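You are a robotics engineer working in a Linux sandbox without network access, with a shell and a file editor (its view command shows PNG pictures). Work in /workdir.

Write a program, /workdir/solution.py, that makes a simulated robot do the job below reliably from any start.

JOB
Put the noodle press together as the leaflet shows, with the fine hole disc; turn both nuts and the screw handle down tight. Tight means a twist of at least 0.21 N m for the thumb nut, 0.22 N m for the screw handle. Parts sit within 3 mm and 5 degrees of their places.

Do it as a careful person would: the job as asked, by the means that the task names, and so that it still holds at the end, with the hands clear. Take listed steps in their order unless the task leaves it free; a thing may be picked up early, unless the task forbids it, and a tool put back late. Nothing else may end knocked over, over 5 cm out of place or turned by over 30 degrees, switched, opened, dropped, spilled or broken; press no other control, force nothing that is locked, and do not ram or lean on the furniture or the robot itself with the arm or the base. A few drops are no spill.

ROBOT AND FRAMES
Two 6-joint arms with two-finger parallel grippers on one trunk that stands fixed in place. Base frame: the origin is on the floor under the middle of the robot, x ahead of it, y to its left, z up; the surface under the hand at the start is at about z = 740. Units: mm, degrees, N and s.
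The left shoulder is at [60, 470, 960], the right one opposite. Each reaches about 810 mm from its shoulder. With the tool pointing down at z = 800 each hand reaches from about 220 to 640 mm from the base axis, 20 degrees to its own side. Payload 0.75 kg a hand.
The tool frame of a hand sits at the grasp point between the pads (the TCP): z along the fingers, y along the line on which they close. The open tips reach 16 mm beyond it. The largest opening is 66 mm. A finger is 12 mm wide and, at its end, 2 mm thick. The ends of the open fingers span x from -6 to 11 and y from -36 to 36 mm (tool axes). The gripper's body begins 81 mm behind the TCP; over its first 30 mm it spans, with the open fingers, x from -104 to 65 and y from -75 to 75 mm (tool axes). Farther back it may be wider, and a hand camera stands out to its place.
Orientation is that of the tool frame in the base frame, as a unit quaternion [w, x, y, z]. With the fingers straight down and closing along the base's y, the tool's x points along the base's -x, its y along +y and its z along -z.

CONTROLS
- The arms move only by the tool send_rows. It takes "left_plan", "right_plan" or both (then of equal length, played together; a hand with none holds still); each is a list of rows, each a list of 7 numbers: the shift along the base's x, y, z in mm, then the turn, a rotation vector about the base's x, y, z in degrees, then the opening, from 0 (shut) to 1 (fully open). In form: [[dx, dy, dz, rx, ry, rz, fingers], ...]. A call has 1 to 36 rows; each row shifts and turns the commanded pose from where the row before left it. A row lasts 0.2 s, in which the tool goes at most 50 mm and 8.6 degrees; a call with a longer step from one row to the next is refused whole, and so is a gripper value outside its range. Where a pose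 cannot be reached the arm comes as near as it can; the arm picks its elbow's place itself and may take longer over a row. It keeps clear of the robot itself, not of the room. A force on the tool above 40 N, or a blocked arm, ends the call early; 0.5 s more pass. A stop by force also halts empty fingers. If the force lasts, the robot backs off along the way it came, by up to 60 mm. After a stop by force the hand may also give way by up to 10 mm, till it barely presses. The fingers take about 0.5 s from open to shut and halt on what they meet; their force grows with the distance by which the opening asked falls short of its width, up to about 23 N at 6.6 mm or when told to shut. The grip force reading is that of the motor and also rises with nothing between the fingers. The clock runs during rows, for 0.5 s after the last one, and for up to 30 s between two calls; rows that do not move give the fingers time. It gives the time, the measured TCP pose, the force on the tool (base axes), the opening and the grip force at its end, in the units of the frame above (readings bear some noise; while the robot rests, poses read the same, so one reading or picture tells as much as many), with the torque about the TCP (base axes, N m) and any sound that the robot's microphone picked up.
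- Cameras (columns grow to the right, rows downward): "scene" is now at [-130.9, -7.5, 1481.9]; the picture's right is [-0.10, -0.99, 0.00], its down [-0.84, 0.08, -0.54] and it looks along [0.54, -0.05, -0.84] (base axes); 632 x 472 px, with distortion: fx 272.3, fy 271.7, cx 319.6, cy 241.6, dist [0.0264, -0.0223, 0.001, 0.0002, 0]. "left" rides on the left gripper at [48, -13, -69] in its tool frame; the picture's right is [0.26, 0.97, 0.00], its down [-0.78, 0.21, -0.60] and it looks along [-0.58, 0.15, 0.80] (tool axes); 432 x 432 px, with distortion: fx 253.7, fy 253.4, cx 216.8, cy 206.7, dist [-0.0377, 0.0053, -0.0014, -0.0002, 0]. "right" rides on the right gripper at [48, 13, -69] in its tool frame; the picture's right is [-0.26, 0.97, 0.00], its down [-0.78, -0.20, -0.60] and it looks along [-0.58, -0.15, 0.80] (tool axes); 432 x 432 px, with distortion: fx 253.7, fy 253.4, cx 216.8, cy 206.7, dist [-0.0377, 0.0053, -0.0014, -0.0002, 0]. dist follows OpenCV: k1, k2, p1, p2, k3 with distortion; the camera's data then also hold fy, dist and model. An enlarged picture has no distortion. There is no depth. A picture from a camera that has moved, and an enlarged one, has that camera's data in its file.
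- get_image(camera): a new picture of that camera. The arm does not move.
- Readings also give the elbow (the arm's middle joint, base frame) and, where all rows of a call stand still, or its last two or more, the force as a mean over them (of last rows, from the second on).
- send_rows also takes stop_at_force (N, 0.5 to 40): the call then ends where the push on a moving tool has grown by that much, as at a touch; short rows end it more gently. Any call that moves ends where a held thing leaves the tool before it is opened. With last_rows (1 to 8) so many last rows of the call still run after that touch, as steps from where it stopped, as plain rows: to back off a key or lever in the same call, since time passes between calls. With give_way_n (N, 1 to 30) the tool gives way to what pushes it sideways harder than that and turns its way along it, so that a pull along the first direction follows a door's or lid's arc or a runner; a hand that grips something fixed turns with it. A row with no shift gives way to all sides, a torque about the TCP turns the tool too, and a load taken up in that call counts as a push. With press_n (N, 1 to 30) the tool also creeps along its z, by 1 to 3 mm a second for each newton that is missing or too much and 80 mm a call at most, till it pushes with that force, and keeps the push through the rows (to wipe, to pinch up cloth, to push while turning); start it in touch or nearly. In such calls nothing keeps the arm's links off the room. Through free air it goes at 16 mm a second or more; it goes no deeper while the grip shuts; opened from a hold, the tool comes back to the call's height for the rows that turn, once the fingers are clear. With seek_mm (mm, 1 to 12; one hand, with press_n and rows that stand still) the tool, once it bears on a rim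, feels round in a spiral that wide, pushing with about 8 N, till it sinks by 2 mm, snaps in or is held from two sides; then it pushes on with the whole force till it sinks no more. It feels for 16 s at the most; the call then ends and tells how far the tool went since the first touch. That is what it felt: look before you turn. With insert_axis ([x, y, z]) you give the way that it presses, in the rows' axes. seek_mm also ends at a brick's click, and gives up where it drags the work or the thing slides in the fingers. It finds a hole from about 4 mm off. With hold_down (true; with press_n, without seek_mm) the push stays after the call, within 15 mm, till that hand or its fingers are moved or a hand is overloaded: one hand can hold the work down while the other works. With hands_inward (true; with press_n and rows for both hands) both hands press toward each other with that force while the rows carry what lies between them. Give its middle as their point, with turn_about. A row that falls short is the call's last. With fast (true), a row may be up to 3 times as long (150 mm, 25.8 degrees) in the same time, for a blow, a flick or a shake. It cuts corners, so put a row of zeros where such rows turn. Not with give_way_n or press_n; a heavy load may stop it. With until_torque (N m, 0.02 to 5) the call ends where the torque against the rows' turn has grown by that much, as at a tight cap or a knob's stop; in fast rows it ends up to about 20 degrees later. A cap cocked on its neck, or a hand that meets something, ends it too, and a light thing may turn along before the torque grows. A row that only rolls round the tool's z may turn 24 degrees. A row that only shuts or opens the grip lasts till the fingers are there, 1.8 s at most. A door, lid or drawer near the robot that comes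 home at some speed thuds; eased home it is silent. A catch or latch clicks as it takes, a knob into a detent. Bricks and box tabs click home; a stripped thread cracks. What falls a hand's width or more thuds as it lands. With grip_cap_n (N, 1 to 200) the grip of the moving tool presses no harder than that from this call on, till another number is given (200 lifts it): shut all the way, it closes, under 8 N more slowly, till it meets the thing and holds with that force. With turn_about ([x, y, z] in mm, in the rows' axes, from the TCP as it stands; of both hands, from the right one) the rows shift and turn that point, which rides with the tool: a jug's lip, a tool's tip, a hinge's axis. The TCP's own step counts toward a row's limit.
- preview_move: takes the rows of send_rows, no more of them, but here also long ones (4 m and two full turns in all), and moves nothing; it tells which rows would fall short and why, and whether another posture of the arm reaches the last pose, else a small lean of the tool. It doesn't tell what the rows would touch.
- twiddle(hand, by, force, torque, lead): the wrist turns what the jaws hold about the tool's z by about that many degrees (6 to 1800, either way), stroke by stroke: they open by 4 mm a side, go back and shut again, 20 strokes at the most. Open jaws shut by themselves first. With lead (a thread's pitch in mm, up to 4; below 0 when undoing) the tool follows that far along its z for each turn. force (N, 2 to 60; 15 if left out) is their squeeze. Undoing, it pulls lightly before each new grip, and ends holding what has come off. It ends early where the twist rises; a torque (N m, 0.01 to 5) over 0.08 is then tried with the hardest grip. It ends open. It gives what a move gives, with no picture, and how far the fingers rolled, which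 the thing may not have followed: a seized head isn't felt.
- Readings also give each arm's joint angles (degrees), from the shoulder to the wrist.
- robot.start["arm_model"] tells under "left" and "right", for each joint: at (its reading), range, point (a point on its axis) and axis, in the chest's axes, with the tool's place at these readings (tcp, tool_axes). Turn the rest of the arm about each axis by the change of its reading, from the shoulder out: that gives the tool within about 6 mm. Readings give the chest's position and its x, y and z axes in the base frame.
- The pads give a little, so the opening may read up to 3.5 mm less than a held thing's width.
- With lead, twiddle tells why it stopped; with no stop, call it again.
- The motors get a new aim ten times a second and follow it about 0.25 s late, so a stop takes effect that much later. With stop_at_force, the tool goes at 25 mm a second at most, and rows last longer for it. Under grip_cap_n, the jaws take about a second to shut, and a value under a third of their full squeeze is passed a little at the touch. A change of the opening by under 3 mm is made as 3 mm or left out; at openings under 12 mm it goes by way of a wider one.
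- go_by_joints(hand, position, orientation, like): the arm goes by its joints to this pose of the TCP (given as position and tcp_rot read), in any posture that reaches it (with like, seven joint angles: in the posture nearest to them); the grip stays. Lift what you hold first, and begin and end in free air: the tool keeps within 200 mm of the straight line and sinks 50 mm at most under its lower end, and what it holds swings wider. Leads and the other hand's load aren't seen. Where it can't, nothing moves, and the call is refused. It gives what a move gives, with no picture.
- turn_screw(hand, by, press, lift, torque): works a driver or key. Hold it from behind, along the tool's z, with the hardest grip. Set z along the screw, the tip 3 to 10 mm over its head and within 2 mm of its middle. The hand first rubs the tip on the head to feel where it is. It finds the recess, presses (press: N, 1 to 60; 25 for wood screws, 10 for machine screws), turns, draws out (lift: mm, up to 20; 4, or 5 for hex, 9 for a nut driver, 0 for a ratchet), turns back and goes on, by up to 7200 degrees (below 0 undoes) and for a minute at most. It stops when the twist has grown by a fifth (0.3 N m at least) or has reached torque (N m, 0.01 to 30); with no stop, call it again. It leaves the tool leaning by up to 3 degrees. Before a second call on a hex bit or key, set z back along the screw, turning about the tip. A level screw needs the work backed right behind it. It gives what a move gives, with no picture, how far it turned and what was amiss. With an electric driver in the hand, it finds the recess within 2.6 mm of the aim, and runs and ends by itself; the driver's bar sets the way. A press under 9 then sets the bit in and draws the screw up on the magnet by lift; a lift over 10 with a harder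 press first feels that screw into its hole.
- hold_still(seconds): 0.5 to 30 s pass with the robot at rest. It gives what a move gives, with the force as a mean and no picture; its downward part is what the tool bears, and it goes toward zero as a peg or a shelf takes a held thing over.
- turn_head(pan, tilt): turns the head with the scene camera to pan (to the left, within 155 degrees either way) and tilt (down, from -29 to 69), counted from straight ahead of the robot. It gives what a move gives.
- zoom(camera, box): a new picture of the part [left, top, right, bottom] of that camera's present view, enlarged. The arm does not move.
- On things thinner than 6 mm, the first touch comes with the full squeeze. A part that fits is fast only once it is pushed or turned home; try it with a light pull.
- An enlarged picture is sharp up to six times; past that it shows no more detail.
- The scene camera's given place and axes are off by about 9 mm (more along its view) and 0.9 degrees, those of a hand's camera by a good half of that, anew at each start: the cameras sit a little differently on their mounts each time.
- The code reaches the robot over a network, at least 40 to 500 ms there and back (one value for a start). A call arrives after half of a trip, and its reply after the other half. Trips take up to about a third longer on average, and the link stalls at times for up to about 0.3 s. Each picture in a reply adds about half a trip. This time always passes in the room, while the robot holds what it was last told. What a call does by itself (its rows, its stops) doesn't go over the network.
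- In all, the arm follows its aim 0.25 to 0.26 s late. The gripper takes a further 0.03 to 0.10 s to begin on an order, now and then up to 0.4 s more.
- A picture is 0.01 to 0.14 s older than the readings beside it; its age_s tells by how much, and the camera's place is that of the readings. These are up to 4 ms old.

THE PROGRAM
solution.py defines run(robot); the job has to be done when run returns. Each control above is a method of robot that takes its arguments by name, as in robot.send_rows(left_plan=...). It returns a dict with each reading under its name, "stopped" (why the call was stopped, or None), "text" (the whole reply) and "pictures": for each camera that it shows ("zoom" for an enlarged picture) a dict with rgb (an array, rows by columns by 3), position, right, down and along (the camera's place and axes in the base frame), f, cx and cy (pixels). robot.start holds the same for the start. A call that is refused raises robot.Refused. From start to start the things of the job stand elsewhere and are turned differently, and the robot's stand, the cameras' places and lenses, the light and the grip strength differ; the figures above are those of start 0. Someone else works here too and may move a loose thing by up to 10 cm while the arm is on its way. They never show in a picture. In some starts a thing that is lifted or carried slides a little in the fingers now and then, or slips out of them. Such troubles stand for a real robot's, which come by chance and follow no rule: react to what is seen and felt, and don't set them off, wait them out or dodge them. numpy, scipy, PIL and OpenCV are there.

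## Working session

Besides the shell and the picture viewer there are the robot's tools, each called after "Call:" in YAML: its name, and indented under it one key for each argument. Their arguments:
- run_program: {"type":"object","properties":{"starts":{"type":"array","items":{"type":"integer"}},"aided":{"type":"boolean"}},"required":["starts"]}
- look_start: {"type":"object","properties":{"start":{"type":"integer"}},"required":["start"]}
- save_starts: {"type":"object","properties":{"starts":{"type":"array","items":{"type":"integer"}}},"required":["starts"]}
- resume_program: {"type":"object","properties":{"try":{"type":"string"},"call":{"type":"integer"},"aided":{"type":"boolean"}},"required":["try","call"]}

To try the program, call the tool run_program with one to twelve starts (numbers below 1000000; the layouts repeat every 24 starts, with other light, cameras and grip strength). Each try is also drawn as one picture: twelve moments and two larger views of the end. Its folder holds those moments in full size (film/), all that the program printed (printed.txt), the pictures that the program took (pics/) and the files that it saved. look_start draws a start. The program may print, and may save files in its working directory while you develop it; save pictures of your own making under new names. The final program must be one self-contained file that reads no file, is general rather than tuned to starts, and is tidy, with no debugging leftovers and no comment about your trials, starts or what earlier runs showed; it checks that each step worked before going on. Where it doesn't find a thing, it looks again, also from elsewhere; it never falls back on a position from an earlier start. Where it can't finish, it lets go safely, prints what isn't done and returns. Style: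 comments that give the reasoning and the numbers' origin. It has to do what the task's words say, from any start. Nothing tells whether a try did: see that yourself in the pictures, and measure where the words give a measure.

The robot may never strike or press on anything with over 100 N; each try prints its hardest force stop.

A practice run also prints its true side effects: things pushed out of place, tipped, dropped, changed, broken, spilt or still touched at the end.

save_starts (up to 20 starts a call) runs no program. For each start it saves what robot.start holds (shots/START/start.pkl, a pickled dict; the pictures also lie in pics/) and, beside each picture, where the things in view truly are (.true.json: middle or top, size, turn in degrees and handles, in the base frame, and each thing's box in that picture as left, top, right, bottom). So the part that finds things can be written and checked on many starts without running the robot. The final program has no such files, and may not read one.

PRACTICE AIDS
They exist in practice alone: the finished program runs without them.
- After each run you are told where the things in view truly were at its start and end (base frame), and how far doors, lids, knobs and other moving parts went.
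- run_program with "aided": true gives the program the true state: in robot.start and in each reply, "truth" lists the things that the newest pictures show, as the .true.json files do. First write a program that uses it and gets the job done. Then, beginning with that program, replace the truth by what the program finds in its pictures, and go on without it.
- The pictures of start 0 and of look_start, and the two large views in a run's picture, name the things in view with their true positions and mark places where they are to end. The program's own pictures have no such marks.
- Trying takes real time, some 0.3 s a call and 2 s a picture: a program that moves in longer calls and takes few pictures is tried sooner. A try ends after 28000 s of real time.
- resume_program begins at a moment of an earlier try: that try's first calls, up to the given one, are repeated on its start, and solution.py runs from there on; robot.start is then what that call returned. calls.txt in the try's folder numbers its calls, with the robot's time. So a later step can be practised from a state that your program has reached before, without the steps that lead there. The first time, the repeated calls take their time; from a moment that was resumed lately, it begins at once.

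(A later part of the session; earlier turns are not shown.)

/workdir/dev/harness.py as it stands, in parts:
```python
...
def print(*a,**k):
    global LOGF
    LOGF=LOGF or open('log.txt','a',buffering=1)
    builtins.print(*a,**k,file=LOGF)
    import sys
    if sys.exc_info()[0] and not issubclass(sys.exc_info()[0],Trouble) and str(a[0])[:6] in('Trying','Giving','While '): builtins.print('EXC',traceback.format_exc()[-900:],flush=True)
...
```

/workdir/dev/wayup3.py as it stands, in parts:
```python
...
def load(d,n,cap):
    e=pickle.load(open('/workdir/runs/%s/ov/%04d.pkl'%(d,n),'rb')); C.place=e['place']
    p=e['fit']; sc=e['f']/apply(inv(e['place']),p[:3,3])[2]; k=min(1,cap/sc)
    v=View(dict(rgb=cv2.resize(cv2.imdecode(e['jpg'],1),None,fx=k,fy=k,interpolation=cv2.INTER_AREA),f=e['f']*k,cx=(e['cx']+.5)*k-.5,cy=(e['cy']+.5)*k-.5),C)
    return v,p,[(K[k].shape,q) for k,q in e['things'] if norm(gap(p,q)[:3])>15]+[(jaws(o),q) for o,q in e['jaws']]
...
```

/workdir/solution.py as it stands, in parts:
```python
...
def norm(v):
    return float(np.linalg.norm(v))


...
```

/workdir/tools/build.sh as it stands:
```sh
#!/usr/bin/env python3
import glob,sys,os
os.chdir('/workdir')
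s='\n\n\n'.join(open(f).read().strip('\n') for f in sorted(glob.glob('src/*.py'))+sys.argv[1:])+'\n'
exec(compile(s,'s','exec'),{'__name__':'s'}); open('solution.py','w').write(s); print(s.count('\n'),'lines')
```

```bash
cd /workdir; tools/build.sh; cp solution.py /tmp/solution_056.py; rm -rf /tmp/src_b056; cp -r src /tmp/src_b056; diff /tmp/solution_055.py solution.py; ls runs | grep -E 'start(27[4-9]|28[0-3])$'
```

```text
3025 lines
1119a1120,1124
>     def shun(self, q):
>         """Makes later plans keep away from these joint angles, so that a step is not tried the same way again."""
>         if q is not None:
>             self.shunned = np.r_[self.shunned, [q]]
> 
1122a1128
>             self.shun(self.link.inverse(tool, near))
1995a2002
> STAND_OFF = 55.0  # how far from the post the hand arrives, and first looks at it
2072c2079
<                 cost += haul.arm.strain([shifted(there, by * way_off(tool)) for by in (45, 22, 0)], scene, 36) / 3
---
>                 cost += haul.arm.strain([shifted(there, by * way_off(tool)) for by in (STAND_OFF, 22, 0)], scene, 36) / 3
2393,2394c2400,2401
<     strain, turn = min(((arm.strain([tips(turn, spot + 24 * UP) for spot in spots], obstacles, 0, 8), turn)
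<                         for turn in turns), key=rating)
---
>     way = [70 * UP, *(spots + 24 * UP)]
>     strain, turn = min(((arm.strain([tips(turn, spot) for spot in way], obstacles, 0, 8), turn) for turn in turns), key=rating)
2397c2404
<         rig.travel(arm, arm.reach(tips(turn, 70 * UP)))
---
>         rig.travel(arm, arm.reach(tips(turn, way[0])))
2462c2469
<     rig.travel(arm, arm.reach(before(55)))
---
>     rig.travel(arm, arm.reach(before(STAND_OFF)))
2975c2982
<                     arm.shunned = np.r_[arm.shunned, [arm.q]]
---
>                     arm.shun(arm.q)
```

Call:
run_program:
  starts: [265,274,275,276,277,278,279,280,281,282,283]

```text
start 265: the program ran to its end; ended at 1834 s after 973 calls; force stops 0; side effects: none; picture: runs/056_start265/film.png
truly, at the start (base frame, mm): press frame middle [390.0, 58.0, 850.0], turned 7.0 degrees; catch dish middle [620.0, 393.0, 748.0], turned -11.0 degrees; fine hole disc middle [354.0, 294.0, 753.0], turned -82.0 degrees; press barrel middle [558.0, 170.0, 770.0], turned -99.0 degrees; press piston middle [359.0, -69.0, 777.0], turned 86.0 degrees; cross bar middle [399.0, -306.0, 751.0], turned 117.0 degrees; thumb nut middle [553.0, -222.0, 748.0], turned -153.0 degrees; thumb nut middle [489.0, -176.0, 748.0], turned 157.0 degrees; screw handle middle [536.0, -85.0, 752.0], turned -69.0 degrees; star disc middle [350.0, 190.0, 753.0], turned -90.0 degrees
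truly, at the end (base frame, mm): press frame middle [337.0, -98.0, 850.0], turned 70.0 degrees; catch dish middle [337.0, -98.0, 762.0], turned 36.0 degrees; fine hole disc middle [337.0, -98.0, 816.0], turned 111.0 degrees; press barrel middle [337.0, -99.0, 848.0], turned -120.0 degrees; press piston middle [336.0, -99.0, 855.0], turned 75.0 degrees; cross bar middle [337.0, -99.0, 941.0], turned 70.0 degrees; thumb nut middle [362.0, -27.0, 952.0], turned -145.0 degrees; thumb nut middle [311.0, -168.0, 952.0], turned 153.0 degrees; screw handle middle [337.0, -99.0, 945.0], turned -140.0 degrees
Trying again, as the dish is not where it was.
Trying again, as the screw does not go in.
The press is put together, and the nuts and the screw are tight.

start 274: the program ran to its end; ended at 1482 s after 818 calls; force stops 0; side effects: none; picture: runs/056_start274/film.png
truly, at the start (base frame, mm): press frame middle [474.0, -8.0, 850.0], turned -134.0 degrees; catch dish middle [573.0, 335.0, 748.0], turned -170.0 degrees; fine hole disc middle [346.0, 284.0, 753.0], turned -94.0 degrees; press barrel middle [489.0, 206.0, 770.0], turned 64.0 degrees; press piston middle [325.0, -208.0, 777.0], turned -7.0 degrees; cross bar middle [623.0, -364.0, 751.0], turned -3.0 degrees; thumb nut middle [318.0, -324.0, 748.0], turned -169.0 degrees; thumb nut middle [415.0, -238.0, 748.0], turned 94.0 degrees; screw handle middle [397.0, -302.0, 752.0], turned -151.0 degrees; star disc middle [350.0, 190.0, 753.0], turned -90.0 degrees
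truly, at the end (base frame, mm): press frame middle [344.0, -126.0, 850.0], turned -146.0 degrees; catch dish middle [343.0, -126.0, 762.0], turned -173.0 degrees; fine hole disc middle [344.0, -126.0, 816.0], turned -3.0 degrees; press barrel middle [345.0, -125.0, 848.0], turned -38.0 degrees; press piston middle [345.0, -124.0, 855.0], turned -2.0 degrees; cross bar middle [344.0, -127.0, 941.0], turned 34.0 degrees; thumb nut middle [406.0, -84.0, 952.0], turned 118.0 degrees; thumb nut middle [281.0, -168.0, 952.0], turned 98.0 degrees; screw handle middle [344.0, -127.0, 945.0], turned -61.0 degrees
The press is put together, and the nuts and the screw are tight.

start 275: the program ran to its end; ended at 1564 s after 972 calls; force stops 0; side effects: none; picture: runs/056_start275/film.png
truly, at the start (base frame, mm): press frame middle [465.0, 244.0, 850.0], turned -151.0 degrees; catch dish middle [545.0, 419.0, 748.0], turned 81.0 degrees; fine hole disc middle [300.0, 440.0, 753.0], turned -90.0 degrees; press barrel middle [377.0, 68.0, 770.0], turned 92.0 degrees; press piston middle [346.0, -277.0, 777.0], turned -156.0 degrees; cross bar middle [474.0, -224.0, 751.0], turned 124.0 degrees; thumb nut middle [503.0, -14.0, 748.0], turned 78.0 degrees; thumb nut middle [470.0, 89.0, 748.0], turned -151.0 degrees; screw handle middle [398.0, -42.0, 752.0], turned -59.0 degrees; star disc middle [300.0, 340.0, 753.0], turned -90.0 degrees
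truly, at the end (base frame, mm): press frame middle [464.0, 245.0, 850.0], turned -151.0 degrees; catch dish middle [463.0, 244.0, 762.0], turned 70.0 degrees; fine hole disc middle [464.0, 244.0, 816.0], turned -34.0 degrees; press barrel middle [463.0, 245.0, 848.0], turned 32.0 degrees; cross bar middle [464.0, 244.0, 941.0], turned -151.0 degrees; thumb nut middle [398.0, 208.0, 952.0], turned 175.0 degrees; thumb nut middle [529.0, 281.0, 952.0], turned 179.0 degrees; screw handle middle [464.0, 244.0, 945.0], turned -175.0 degrees; star disc middle [300.0, 340.0, 753.0], turned -90.0 degrees
Trying again, as a thing slipped out of the fingers.
Trying again, as the piston is not where it was.
Trying again, as the left hand cannot reach that far.
The press is put together, and the nuts and the screw are tight.

start 276: the program ran to its end; ended at 1488 s after 899 calls; force stops 0; side effects: none; picture: runs/056_start276/film.png
truly, at the start (base frame, mm): press frame middle [453.0, 97.0, 850.0], turned 68.0 degrees; catch dish middle [537.0, 448.0, 748.0], turned 103.0 degrees; fine hole disc middle [300.0, 390.0, 753.0], turned -90.0 degrees; press barrel middle [432.0, 333.0, 770.0], turned 52.0 degrees; press piston middle [348.0, -78.0, 777.0], turned -28.0 degrees; cross bar middle [541.0, -156.0, 751.0], turned 172.0 degrees; thumb nut middle [304.0, 84.0, 748.0], turned 117.0 degrees; thumb nut middle [294.0, 141.0, 748.0], turned 4.0 degrees; screw handle middle [444.0, -280.0, 752.0], turned -94.0 degrees; star disc middle [300.0, 290.0, 753.0], turned -90.0 degrees; noodle press leaflet middle [693.0, 140.0, 873.0], turned -96.0 degrees
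truly, at the end (base frame, mm): press frame middle [452.0, 195.0, 850.0], turned 85.0 degrees; catch dish middle [452.0, 194.0, 762.0], turned -172.0 degrees; fine hole disc middle [452.0, 195.0, 816.0], turned -128.0 degrees; press barrel middle [452.0, 195.0, 848.0], turned 5.0 degrees; press piston middle [451.0, 195.0, 855.0], turned 5.0 degrees; cross bar middle [453.0, 195.0, 941.0], turned -95.0 degrees; thumb nut middle [445.0, 121.0, 952.0], turned -174.0 degrees; thumb nut middle [459.0, 270.0, 952.0], turned 8.0 degrees; screw handle middle [453.0, 195.0, 945.0], turned -42.0 degrees; star disc middle [300.0, 290.0, 753.0], turned -90.0 degrees
The press is put together, and the nuts and the screw are tight.

start 277: the program ran to its end; ended at 1708 s after 972 calls; force stops 0; side effects: none; picture: runs/056_start277/film.png
truly, at the start (base frame, mm): press frame middle [517.0, -67.0, 850.0], turned 89.0 degrees; catch dish middle [519.0, 201.0, 748.0], turned 65.0 degrees; fine hole disc middle [408.0, 244.0, 753.0], turned -90.0 degrees; press barrel middle [403.0, 8.0, 770.0], turned -17.0 degrees; press piston middle [512.0, -294.0, 777.0], turned -8.0 degrees; cross bar middle [542.0, -445.0, 751.0], turned -2.0 degrees; thumb nut middle [617.0, -250.0, 748.0], turned -109.0 degrees; thumb nut middle [355.0, -272.0, 748.0], turned -76.0 degrees; screw handle middle [355.0, -365.0, 752.0], turned 155.0 degrees; star disc middle [400.0, 140.0, 753.0], turned -90.0 degrees
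truly, at the end (base frame, mm): press frame middle [404.0, -170.0, 850.0], turned 36.0 degrees; catch dish middle [405.0, -171.0, 762.0], turned 111.0 degrees; fine hole disc middle [404.0, -170.0, 816.0], turned 73.0 degrees; press barrel middle [404.0, -171.0, 848.0], turned -70.0 degrees; press piston middle [405.0, -172.0, 855.0], turned 31.0 degrees; cross bar middle [405.0, -171.0, 941.0], turned 36.0 degrees; thumb nut middle [464.0, -126.0, 952.0], turned -68.0 degrees; thumb nut middle [343.0, -214.0, 952.0], turned -114.0 degrees; screw handle middle [405.0, -171.0, 945.0], turned 90.0 degrees
Trying again, as the first nut is not where it was.
The press is put together, and the nuts and the screw are tight.

start 278: the program ran to its end; ended at 1447 s after 870 calls; force stops 0; side effects: none; picture: runs/056_start278/film.png
truly, at the start (base frame, mm): press frame middle [379.0, -97.0, 850.0], turned 103.0 degrees; catch dish middle [384.0, 360.0, 748.0], turned 68.0 degrees; fine hole disc middle [304.0, 248.0, 753.0], turned -97.0 degrees; press barrel middle [520.0, 19.0, 770.0], turned -100.0 degrees; press piston middle [521.0, -148.0, 777.0], turned 33.0 degrees; cross bar middle [434.0, -249.0, 751.0], turned 176.0 degrees; thumb nut middle [487.0, -395.0, 748.0], turned -64.0 degrees; thumb nut middle [246.0, -98.0, 748.0], turned 120.0 degrees; screw handle middle [335.0, -341.0, 752.0], turned -152.0 degrees; star disc middle [300.0, 140.0, 753.0], turned -90.0 degrees; noodle press leaflet middle [687.0, -62.0, 873.0], turned -87.0 degrees
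truly, at the end (base frame, mm): press frame middle [353.0, -126.0, 850.0], turned 83.0 degrees; catch dish middle [354.0, -126.0, 762.0], turned -94.0 degrees; fine hole disc middle [353.0, -126.0, 816.0], turned 99.0 degrees; press barrel middle [354.0, -127.0, 848.0], turned -155.0 degrees; press piston middle [354.0, -128.0, 855.0], turned 40.0 degrees; cross bar middle [354.0, -127.0, 941.0], turned -97.0 degrees; thumb nut middle [344.0, -201.0, 952.0], turned -96.0 degrees; thumb nut middle [363.0, -52.0, 952.0], turned -74.0 degrees; screw handle middle [354.0, -127.0, 945.0], turned 151.0 degrees
Trying again, as the dish is not where it was.
The press is put together, and the nuts and the screw are tight.

start 279: the program ran to its end; ended at 1437 s after 860 calls; force stops 0; side effects: none; picture: runs/056_start279/film.png
truly, at the start (base frame, mm): press frame middle [474.0, -214.0, 850.0], turned -159.0 degrees; catch dish middle [460.0, 262.0, 748.0], turned 24.0 degrees; fine hole disc middle [345.0, 183.0, 753.0], turned -86.0 degrees; press barrel middle [407.0, -5.0, 770.0], turned 163.0 degrees; press piston middle [312.0, -154.0, 777.0], turned 47.0 degrees; cross bar middle [503.0, -405.0, 751.0], turned 165.0 degrees; thumb nut middle [306.0, -240.0, 748.0], turned -75.0 degrees; thumb nut middle [353.0, -395.0, 748.0], turned -154.0 degrees; screw handle middle [444.0, -509.0, 752.0], turned -79.0 degrees; star disc middle [350.0, 90.0, 753.0], turned -90.0 degrees
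truly, at the end (base frame, mm): press frame middle [454.0, -247.0, 850.0], turned -141.0 degrees; catch dish middle [453.0, -246.0, 762.0], turned -63.0 degrees; fine hole disc middle [454.0, -247.0, 816.0], turned -28.0 degrees; press barrel middle [455.0, -247.0, 848.0], turned 122.0 degrees; press piston middle [454.0, -248.0, 855.0], turned 18.0 degrees; cross bar middle [454.0, -248.0, 941.0], turned -141.0 degrees; thumb nut middle [396.0, -294.0, 952.0], turned 174.0 degrees; thumb nut middle [512.0, -200.0, 952.0], turned -13.0 degrees; screw handle middle [454.0, -248.0, 945.0], turned -155.0 degrees
The press is put together, and the nuts and the screw are tight.

start 280: the program ran to its end; ended at 1482 s after 913 calls; force stops 0; side effects: none; picture: runs/056_start280/film.png
truly, at the start (base frame, mm): press frame middle [573.0, 31.0, 850.0], turned 67.0 degrees; catch dish middle [509.0, 305.0, 748.0], turned -28.0 degrees; fine hole disc middle [400.0, 290.0, 753.0], turned -90.0 degrees; press barrel middle [417.0, 18.0, 770.0], turned -22.0 degrees; press piston middle [452.0, -379.0, 777.0], turned -112.0 degrees; cross bar middle [739.0, -329.0, 751.0], turned -67.0 degrees; thumb nut middle [484.0, -156.0, 748.0], turned -31.0 degrees; thumb nut middle [521.0, -251.0, 748.0], turned -86.0 degrees; screw handle middle [379.0, -157.0, 752.0], turned 3.0 degrees; star disc middle [400.0, 190.0, 753.0], turned -90.0 degrees
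truly, at the end (base frame, mm): press frame middle [404.0, -165.0, 850.0], turned 33.0 degrees; catch dish middle [405.0, -165.0, 762.0], turned 15.0 degrees; fine hole disc middle [403.0, -165.0, 816.0], turned 66.0 degrees; press barrel middle [405.0, -166.0, 848.0], turned -75.0 degrees; press piston middle [405.0, -166.0, 855.0], turned -51.0 degrees; cross bar middle [405.0, -165.0, 941.0], turned 33.0 degrees; thumb nut middle [342.0, -207.0, 952.0], turned -36.0 degrees; thumb nut middle [467.0, -124.0, 952.0], turned -10.0 degrees; screw handle middle [405.0, -165.0, 945.0], turned -40.0 degrees
The press is put together, and the nuts and the screw are tight.

start 281: the program ran to its end; ended at 1394 s after 808 calls; force stops 0; side effects: none; picture: runs/056_start281/film.png
truly, at the start (base frame, mm): press frame middle [447.0, 191.0, 850.0], turned 178.0 degrees; catch dish middle [405.0, 399.0, 748.0], turned -88.0 degrees; fine hole disc middle [303.0, 434.0, 753.0], turned -93.0 degrees; press barrel middle [515.0, 343.0, 770.0], turned -77.0 degrees; press piston middle [304.0, 268.0, 777.0], turned -166.0 degrees; cross bar middle [451.0, -168.0, 751.0], turned -15.0 degrees; thumb nut middle [570.0, 72.0, 748.0], turned 16.0 degrees; thumb nut middle [415.0, 9.0, 748.0], turned 9.0 degrees; screw handle middle [337.0, -307.0, 752.0], turned -108.0 degrees; star disc middle [300.0, 340.0, 753.0], turned -90.0 degrees; noodle press leaflet middle [743.0, 175.0, 873.0], turned -99.0 degrees
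truly, at the end (base frame, mm): press frame middle [447.0, 191.0, 850.0], turned 178.0 degrees; catch dish middle [448.0, 190.0, 762.0], turned 0.0 degrees; fine hole disc middle [447.0, 191.0, 816.0], turned -123.0 degrees; press barrel middle [446.0, 191.0, 848.0], turned -30.0 degrees; press piston middle [445.0, 191.0, 855.0], turned 152.0 degrees; cross bar middle [446.0, 191.0, 941.0], turned 179.0 degrees; thumb nut middle [372.0, 193.0, 952.0], turned -155.0 degrees; thumb nut middle [522.0, 189.0, 952.0], turned -98.0 degrees; screw handle middle [446.0, 191.0, 945.0], turned 51.0 degrees; star disc middle [300.0, 340.0, 753.0], turned -90.0 degrees
The press is put together, and the nuts and the screw are tight.

start 282: the simulator could not run this start; take another

start 283: the program ran to its end; ended at 1723 s after 1003 calls; force stops 0; side effects: none; picture: runs/056_start283/film.png
truly, at the start (base frame, mm): press frame middle [511.0, -20.0, 850.0], turned -102.0 degrees; catch dish middle [523.0, 340.0, 748.0], turned 78.0 degrees; fine hole disc middle [350.0, 347.0, 753.0], turned -92.0 degrees; press barrel middle [512.0, 198.0, 770.0], turned -14.0 degrees; press piston middle [318.0, -353.0, 777.0], turned -80.0 degrees; cross bar middle [441.0, -404.0, 751.0], turned -124.0 degrees; thumb nut middle [424.0, 191.0, 748.0], turned -134.0 degrees; thumb nut middle [385.0, 1.0, 748.0], turned 82.0 degrees; screw handle middle [431.0, -245.0, 752.0], turned -10.0 degrees; star disc middle [350.0, 240.0, 753.0], turned -90.0 degrees
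truly, at the end (base frame, mm): press frame middle [365.0, -119.0, 850.0], turned -155.0 degrees; catch dish middle [365.0, -120.0, 762.0], turned 56.0 degrees; fine hole disc middle [365.0, -119.0, 816.0], turned 119.0 degrees; press barrel middle [365.0, -118.0, 848.0], turned -121.0 degrees; press piston middle [365.0, -119.0, 855.0], turned -69.0 degrees; cross bar middle [365.0, -119.0, 941.0], turned -156.0 degrees; thumb nut middle [433.0, -87.0, 952.0], turned 11.0 degrees; thumb nut middle [297.0, -150.0, 952.0], turned -15.0 degrees; screw handle middle [365.0, -119.0, 945.0], turned -55.0 degrees; star disc middle [350.0, 240.0, 753.0], turned -90.0 degrees
Trying again, as a thing slipped out of the fingers.
Trying again, as a thing slipped out of the fingers.
Trying again, as a thing slipped out of the fingers.
The press is put together, and the nuts and the screw are tight.
```

```bash
cd /workdir; cmp solution.py /tmp/solution_056.py && echo "solution.py is 056"; tail -n +2 /tmp/gen/out.txt; pgrep -af r265; ls runs/056_start275 runs/056_start275/film; ls runs/056_start282 2>&1 | head
```

```text
solution.py is 056
0 the right hand cannot reach that far [[ 42.  69.  24.  33. 119.  51.]]
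1 the right hand cannot reach that far [[ 42.  69.  24.  33. 119.  51.]
 [ 42.  69.  24.  33. 119.  51.]]
2 the right hand cannot reach that far [[  42.   69.   24.   33.  119.   51.]
 [  42.   69.   24.   33.  119.   51.]
 [  43.   67.   27.   33.  118. -130.]]
runs/056_start275:
calls.txt
film
film.png
pics
printed.txt
solution.py

runs/056_start275/film:
00_0s.png
01_52s.png
02_110s.png
03_162s.png
04_229s.png
05_348s.png
06_543s.png
07_750s.png
08_979s.png
09_1148s.png
10_1342s.png
11_1564s.png
pics
printed.txt
solution.py
```

View /workdir/runs/056_start275/film.png

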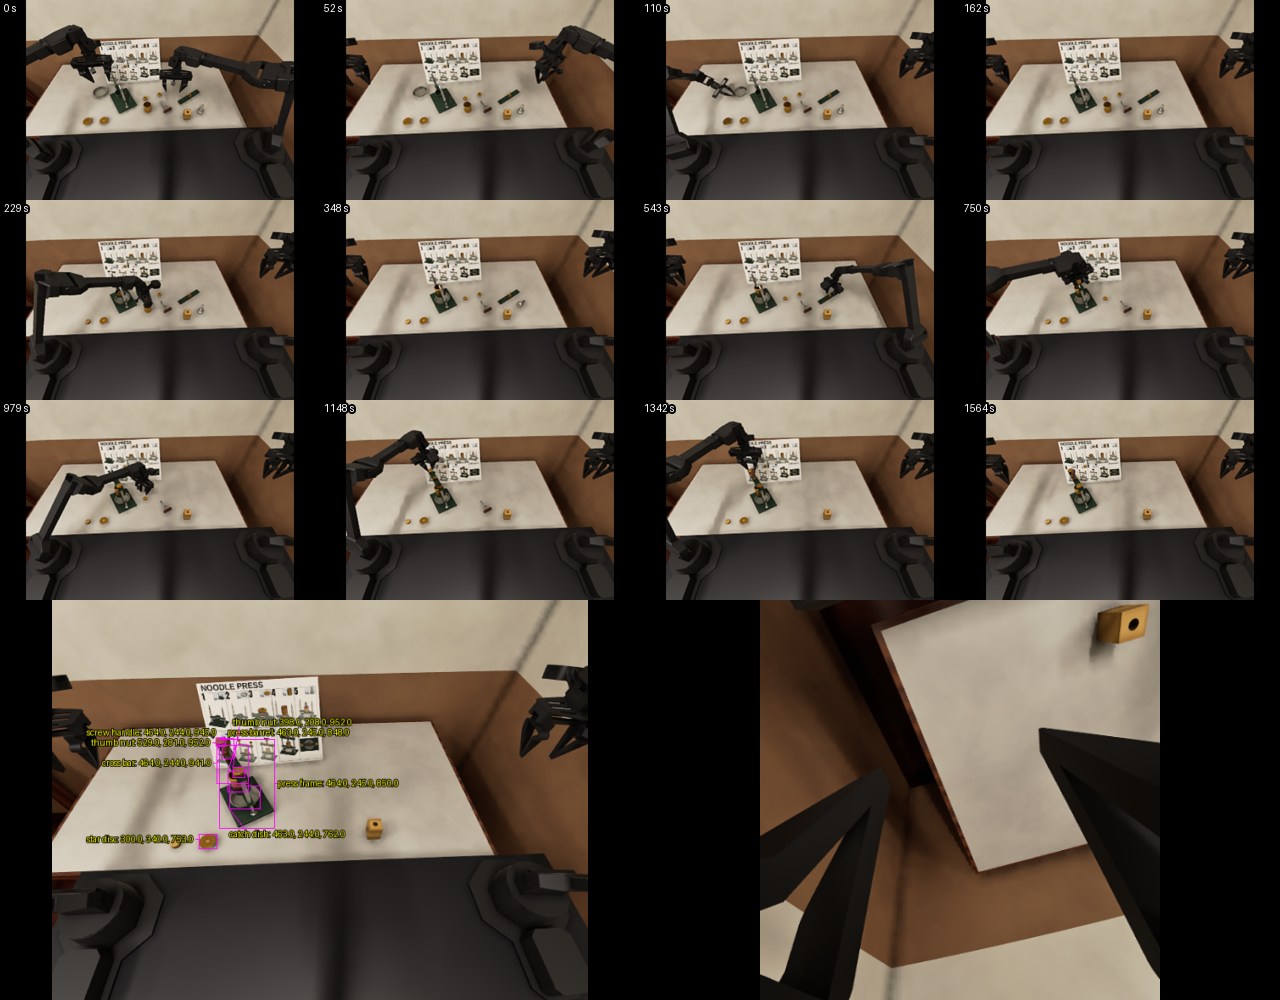

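```bash
cd /workdir; echo "282 printed:"; cat runs/056_start282/printed.txt; ls runs/056_start282/pics | wc -l; ls -l --time-style=full-iso runs/056_start282/pics | tail -4; ls -l --time-style=full-iso runs/056_start28[13]/film.png; free -m; df -h /workdir | tail -1
python3 - <<'E'
import json,glob,cv2,numpy as np
fs=[f for f in sorted(glob.glob('runs/056_start275/pics/*_zoom.json'),key=lambda f:int(f.split('/')[-1].split('_')[0])) if json.load(open(f))['position'][2]<1400]
ims=[]
for f in fs[-6:]:
    im=cv2.resize(cv2.imread(f[:-5]+'.png'),(440,440)); cv2.putText(im,f.split('/')[-1][:4],(3,20),0,.7,(0,0,255),2); ims.append(im)
cv2.imwrite('/tmp/a.png',np.vstack([np.hstack(ims[:3]),np.hstack(ims[3:])]))
E
```

```text
282 printed:
86
-rw-r--r-- 1 agent agent    196 1970-01-01 00:00:00.000000000 +0000 062_zoom.json
-rw-r--r-- 1 agent agent 392004 1970-01-01 00:00:00.000000000 +0000 062_zoom.png
-rw-r--r-- 1 agent agent    196 1970-01-01 00:00:00.000000000 +0000 063_zoom.json
-rw-r--r-- 1 agent agent 384109 1970-01-01 00:00:00.000000000 +0000 063_zoom.png
-rw-r--r-- 1 agent agent 1048047 1970-01-01 00:00:00.000000000 +0000 runs/056_start281/film.png
-rw-r--r-- 1 agent agent 1113395 1970-01-01 00:00:00.000000000 +0000 runs/056_start283/film.png
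               total        used        free      shared  buff/cache   available
Mem:            3984         368        3470          13         400        3616
Swap:              0           0           0
/dev/vda        252G   34G   48G  42% /
```

View /tmp/a.png

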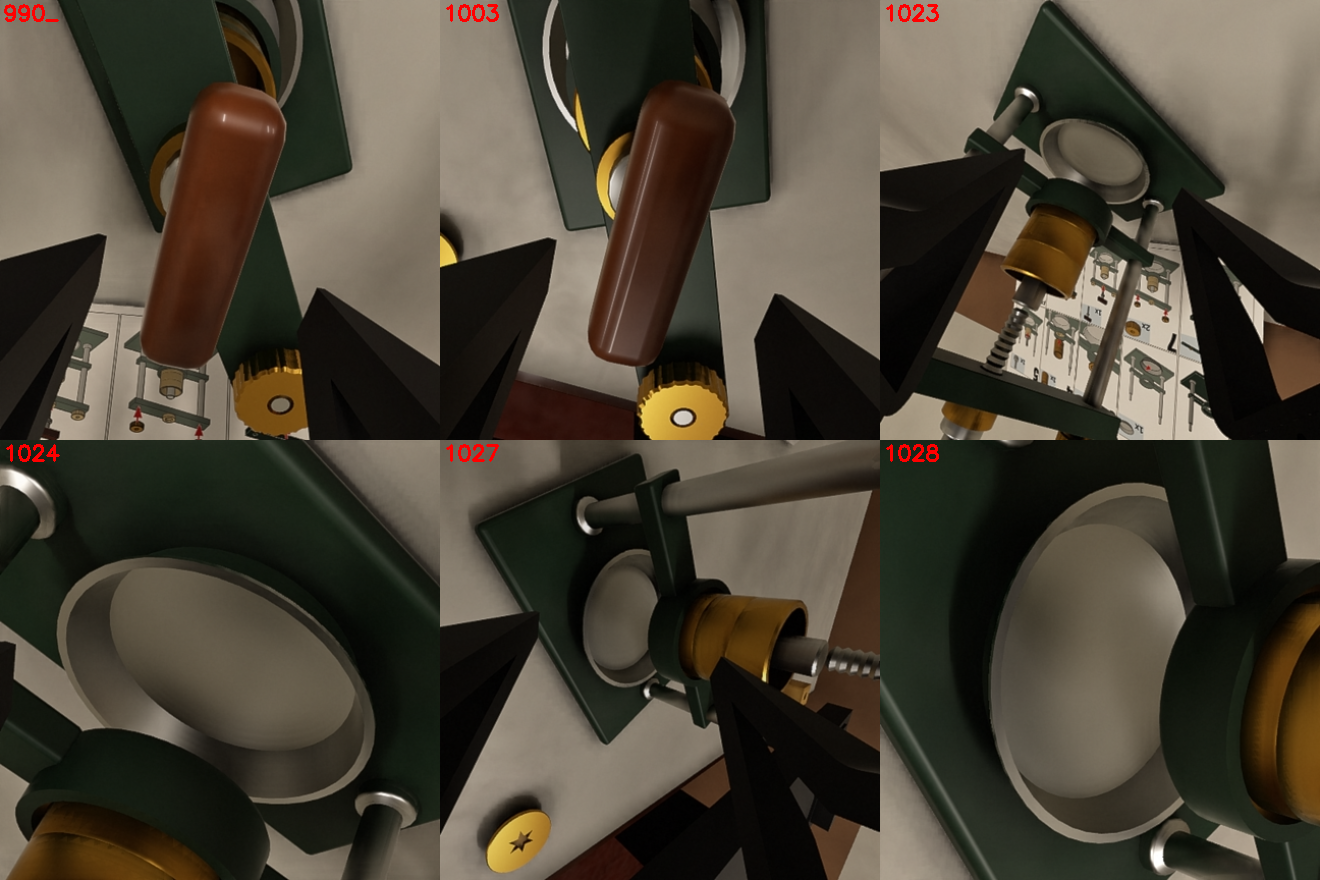

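Call:
run_program:
  starts: [306]

```text
start 306: the program ran to its end; ended at 1300 s after 828 calls; force stops 0; side effects: none; picture: runs/057_start306/film.png
truly, at the start (base frame, mm): press frame middle [467.0, 19.0, 850.0], turned -85.0 degrees; catch dish middle [322.0, 87.0, 748.0], turned -6.0 degrees; fine hole disc middle [341.0, 299.0, 753.0], turned -95.0 degrees; press barrel middle [604.0, 22.0, 770.0], turned 41.0 degrees; press piston middle [438.0, -366.0, 777.0], turned -82.0 degrees; cross bar middle [545.0, -341.0, 751.0], turned 98.0 degrees; thumb nut middle [320.0, -44.0, 748.0], turned 22.0 degrees; thumb nut middle [627.0, -261.0, 748.0], turned -177.0 degrees; screw handle middle [464.0, -172.0, 752.0], turned 68.0 degrees; star disc middle [350.0, 190.0, 753.0], turned -90.0 degrees
truly, at the end (base frame, mm): press frame middle [372.0, -130.0, 850.0], turned -126.0 degrees; catch dish middle [371.0, -129.0, 762.0], turned 70.0 degrees; fine hole disc middle [372.0, -130.0, 816.0], turned 75.0 degrees; press barrel middle [372.0, -131.0, 848.0], turned 33.0 degrees; press piston middle [372.0, -132.0, 855.0], turned -68.0 degrees; cross bar middle [372.0, -131.0, 941.0], turned 54.0 degrees; thumb nut middle [416.0, -69.0, 952.0], turned -148.0 degrees; thumb nut middle [328.0, -191.0, 952.0], turned -101.0 degrees; screw handle middle [372.0, -131.0, 945.0], turned 120.0 degrees
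Trying again, as the barrel is not where it was.
The press is put together, and the nuts and the screw are tight.
```

```bash
cd /workdir; cat > /tmp/end.py <<'E'
import json,glob,cv2,numpy as np
# true end positions as reported: frame (x,y,yaw), then the centred parts, then the two nuts
T={274:((344,-126,-146),[(343,-126),(344,-126),(345,-125),(345,-124),(344,-127),(344,-127)],[(406,-84),(281,-168)]),
275:((464,245,-151),[(463,244),(464,244),(463,245),(464,244),(464,244)],[(398,208),(529,281)]),
276:((452,195,85),[(452,194),(452,195),(452,195),(451,195),(453,195),(453,195)],[(445,121),(459,270)]),
277:((404,-170,36),[(405,-171),(404,-170),(404,-171),(405,-172),(405,-171),(405,-171)],[(464,-126),(343,-214)]),
278:((353,-126,83),[(354,-126),(353,-126),(354,-127),(354,-128),(354,-127),(354,-127)],[(344,-201),(363,-52)]),
279:((454,-247,-141),[(453,-246),(454,-247),(455,-247),(454,-248),(454,-248),(454,-248)],[(396,-294),(512,-200)]),
280:((404,-165,33),[(405,-165),(403,-165),(405,-166),(405,-166),(405,-165),(405,-165)],[(342,-207),(467,-124)]),
281:((447,191,178),[(448,190),(447,191),(446,191),(445,191),(446,191),(446,191)],[(372,193),(522,189)]),
283:((365,-119,-155),[(365,-120),(365,-119),(365,-118),(365,-119),(365,-119),(365,-119)],[(433,-87),(297,-150)]),
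306:((372,-130,-126),[(371,-129),(372,-130),(372,-131),(372,-132),(372,-131),(372,-131)],[(416,-69),(328,-191)])}
tiles=[];wide=[]
for s,((x,y,a),c,n) in T.items():
    u=75*np.array([np.cos(np.radians(a)),np.sin(np.radians(a))]); F=np.array([x,y])
    print(s,'centred parts max %.1f'%max(np.linalg.norm(p-F) for p in c),'nuts max %.1f'%max(min(np.linalg.norm(p-F-k*u) for k in(1,-1)) for p in n))
    d=glob.glob('runs/05[67]_start%d'%s)[0]
    fs=[f for f in sorted(glob.glob(d+'/pics/*_zoom.json'),key=lambda f:int(f.split('/')[-1].split('_')[0])) if json.load(open(f))['position'][2]<1400]
    im=cv2.resize(cv2.imread(fs[-2][:-5]+'.png'),(300,300),interpolation=cv2.INTER_AREA); cv2.putText(im,str(s),(3,20),0,.7,(0,0,255),2); tiles.append(im)
    w=cv2.imread(sorted(glob.glob(d+'/film/*.png'))[-1]); wide.append(cv2.resize(w,(300,224),interpolation=cv2.INTER_AREA))
cv2.imwrite('/tmp/a.png',np.vstack([np.hstack(r[i:i+5]) for i in(0,5) for r in(tiles,wide)]))
E
python3 /tmp/end.py; cmp solution.py runs/057_start306/solution.py && cmp solution.py runs/056_start274/solution.py && echo "tested file = delivered file"; grep -nE '\bopen\(|pickle|truth|np\.load|imread|imwrite' solution.py; grep -nE '^(import|from) ' solution.py
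```

```text
274 centred parts max 2.2 nuts max 0.8
275 centred parts max 1.4 nuts max 0.8
276 centred parts max 1.0 nuts max 0.9
277 centred parts max 2.2 nuts max 0.7
278 centred parts max 2.2 nuts max 1.0
279 centred parts max 1.4 nuts max 0.3
280 centred parts max 1.4 nuts max 1.5
281 centred parts max 2.0 nuts max 0.6
283 centred parts max 1.0 nuts max 0.7
306 centred parts max 2.0 nuts max 0.3
tested file = delivered file
16:import collections
17:import contextlib
18:import functools
19:import itertools
21:import cv2
22:import numpy as np
23:from scipy.spatial import ConvexHull
24:from scipy.spatial.distance import cdist
25:from scipy.spatial.transform import Rotation
```

View /tmp/a.png

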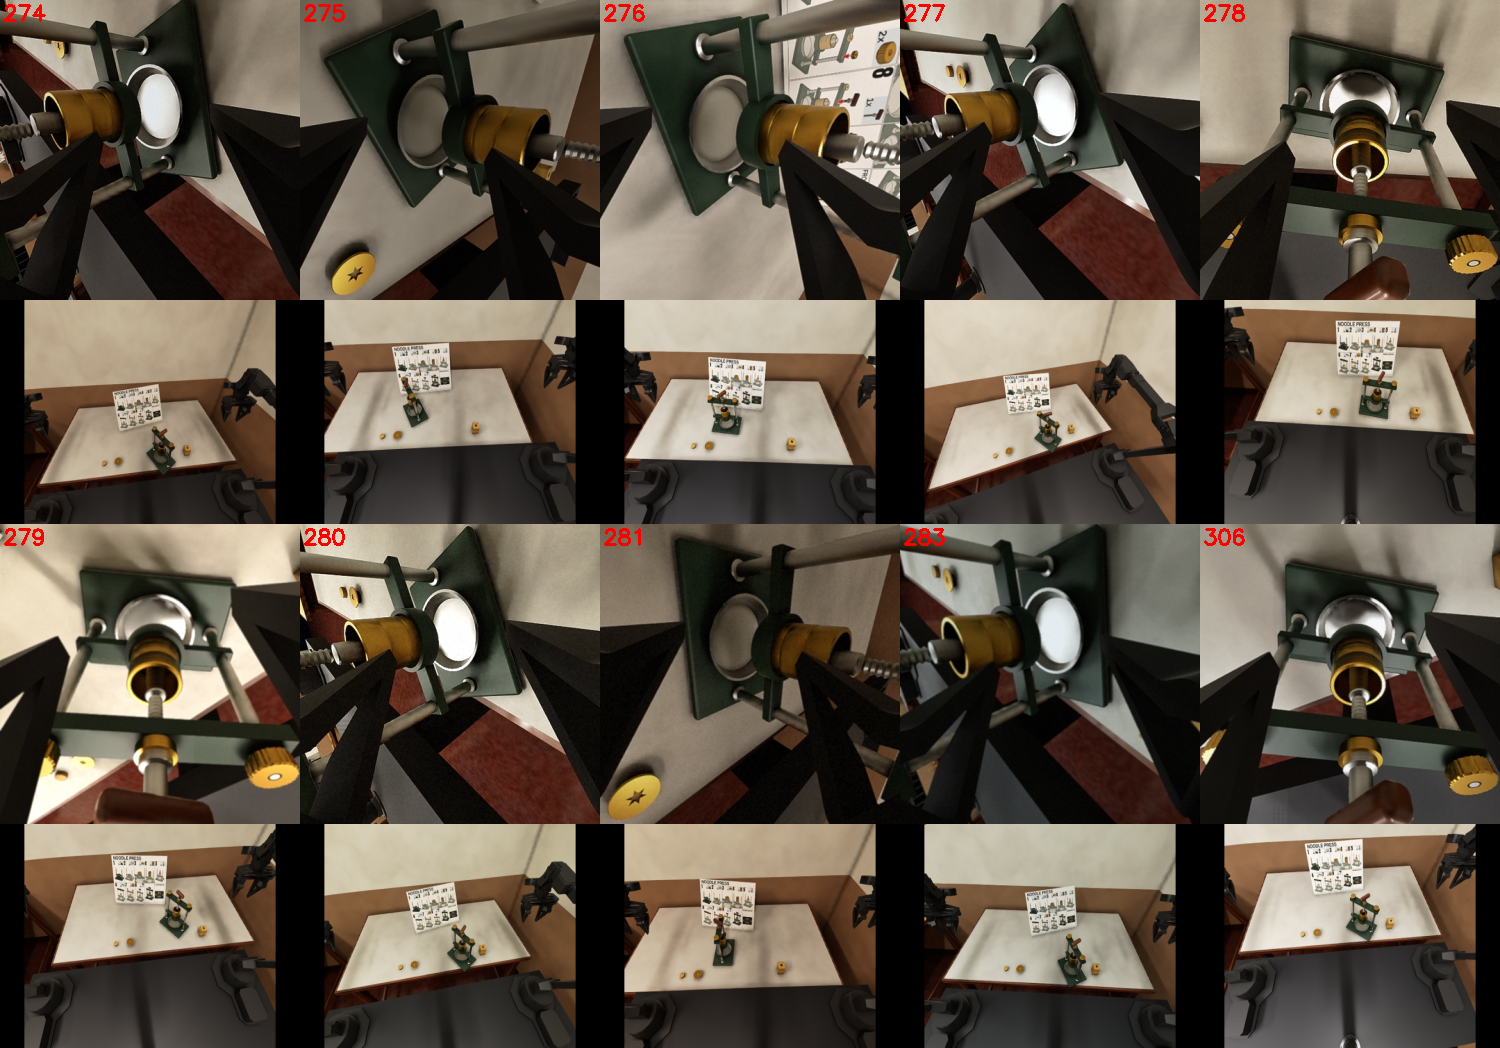

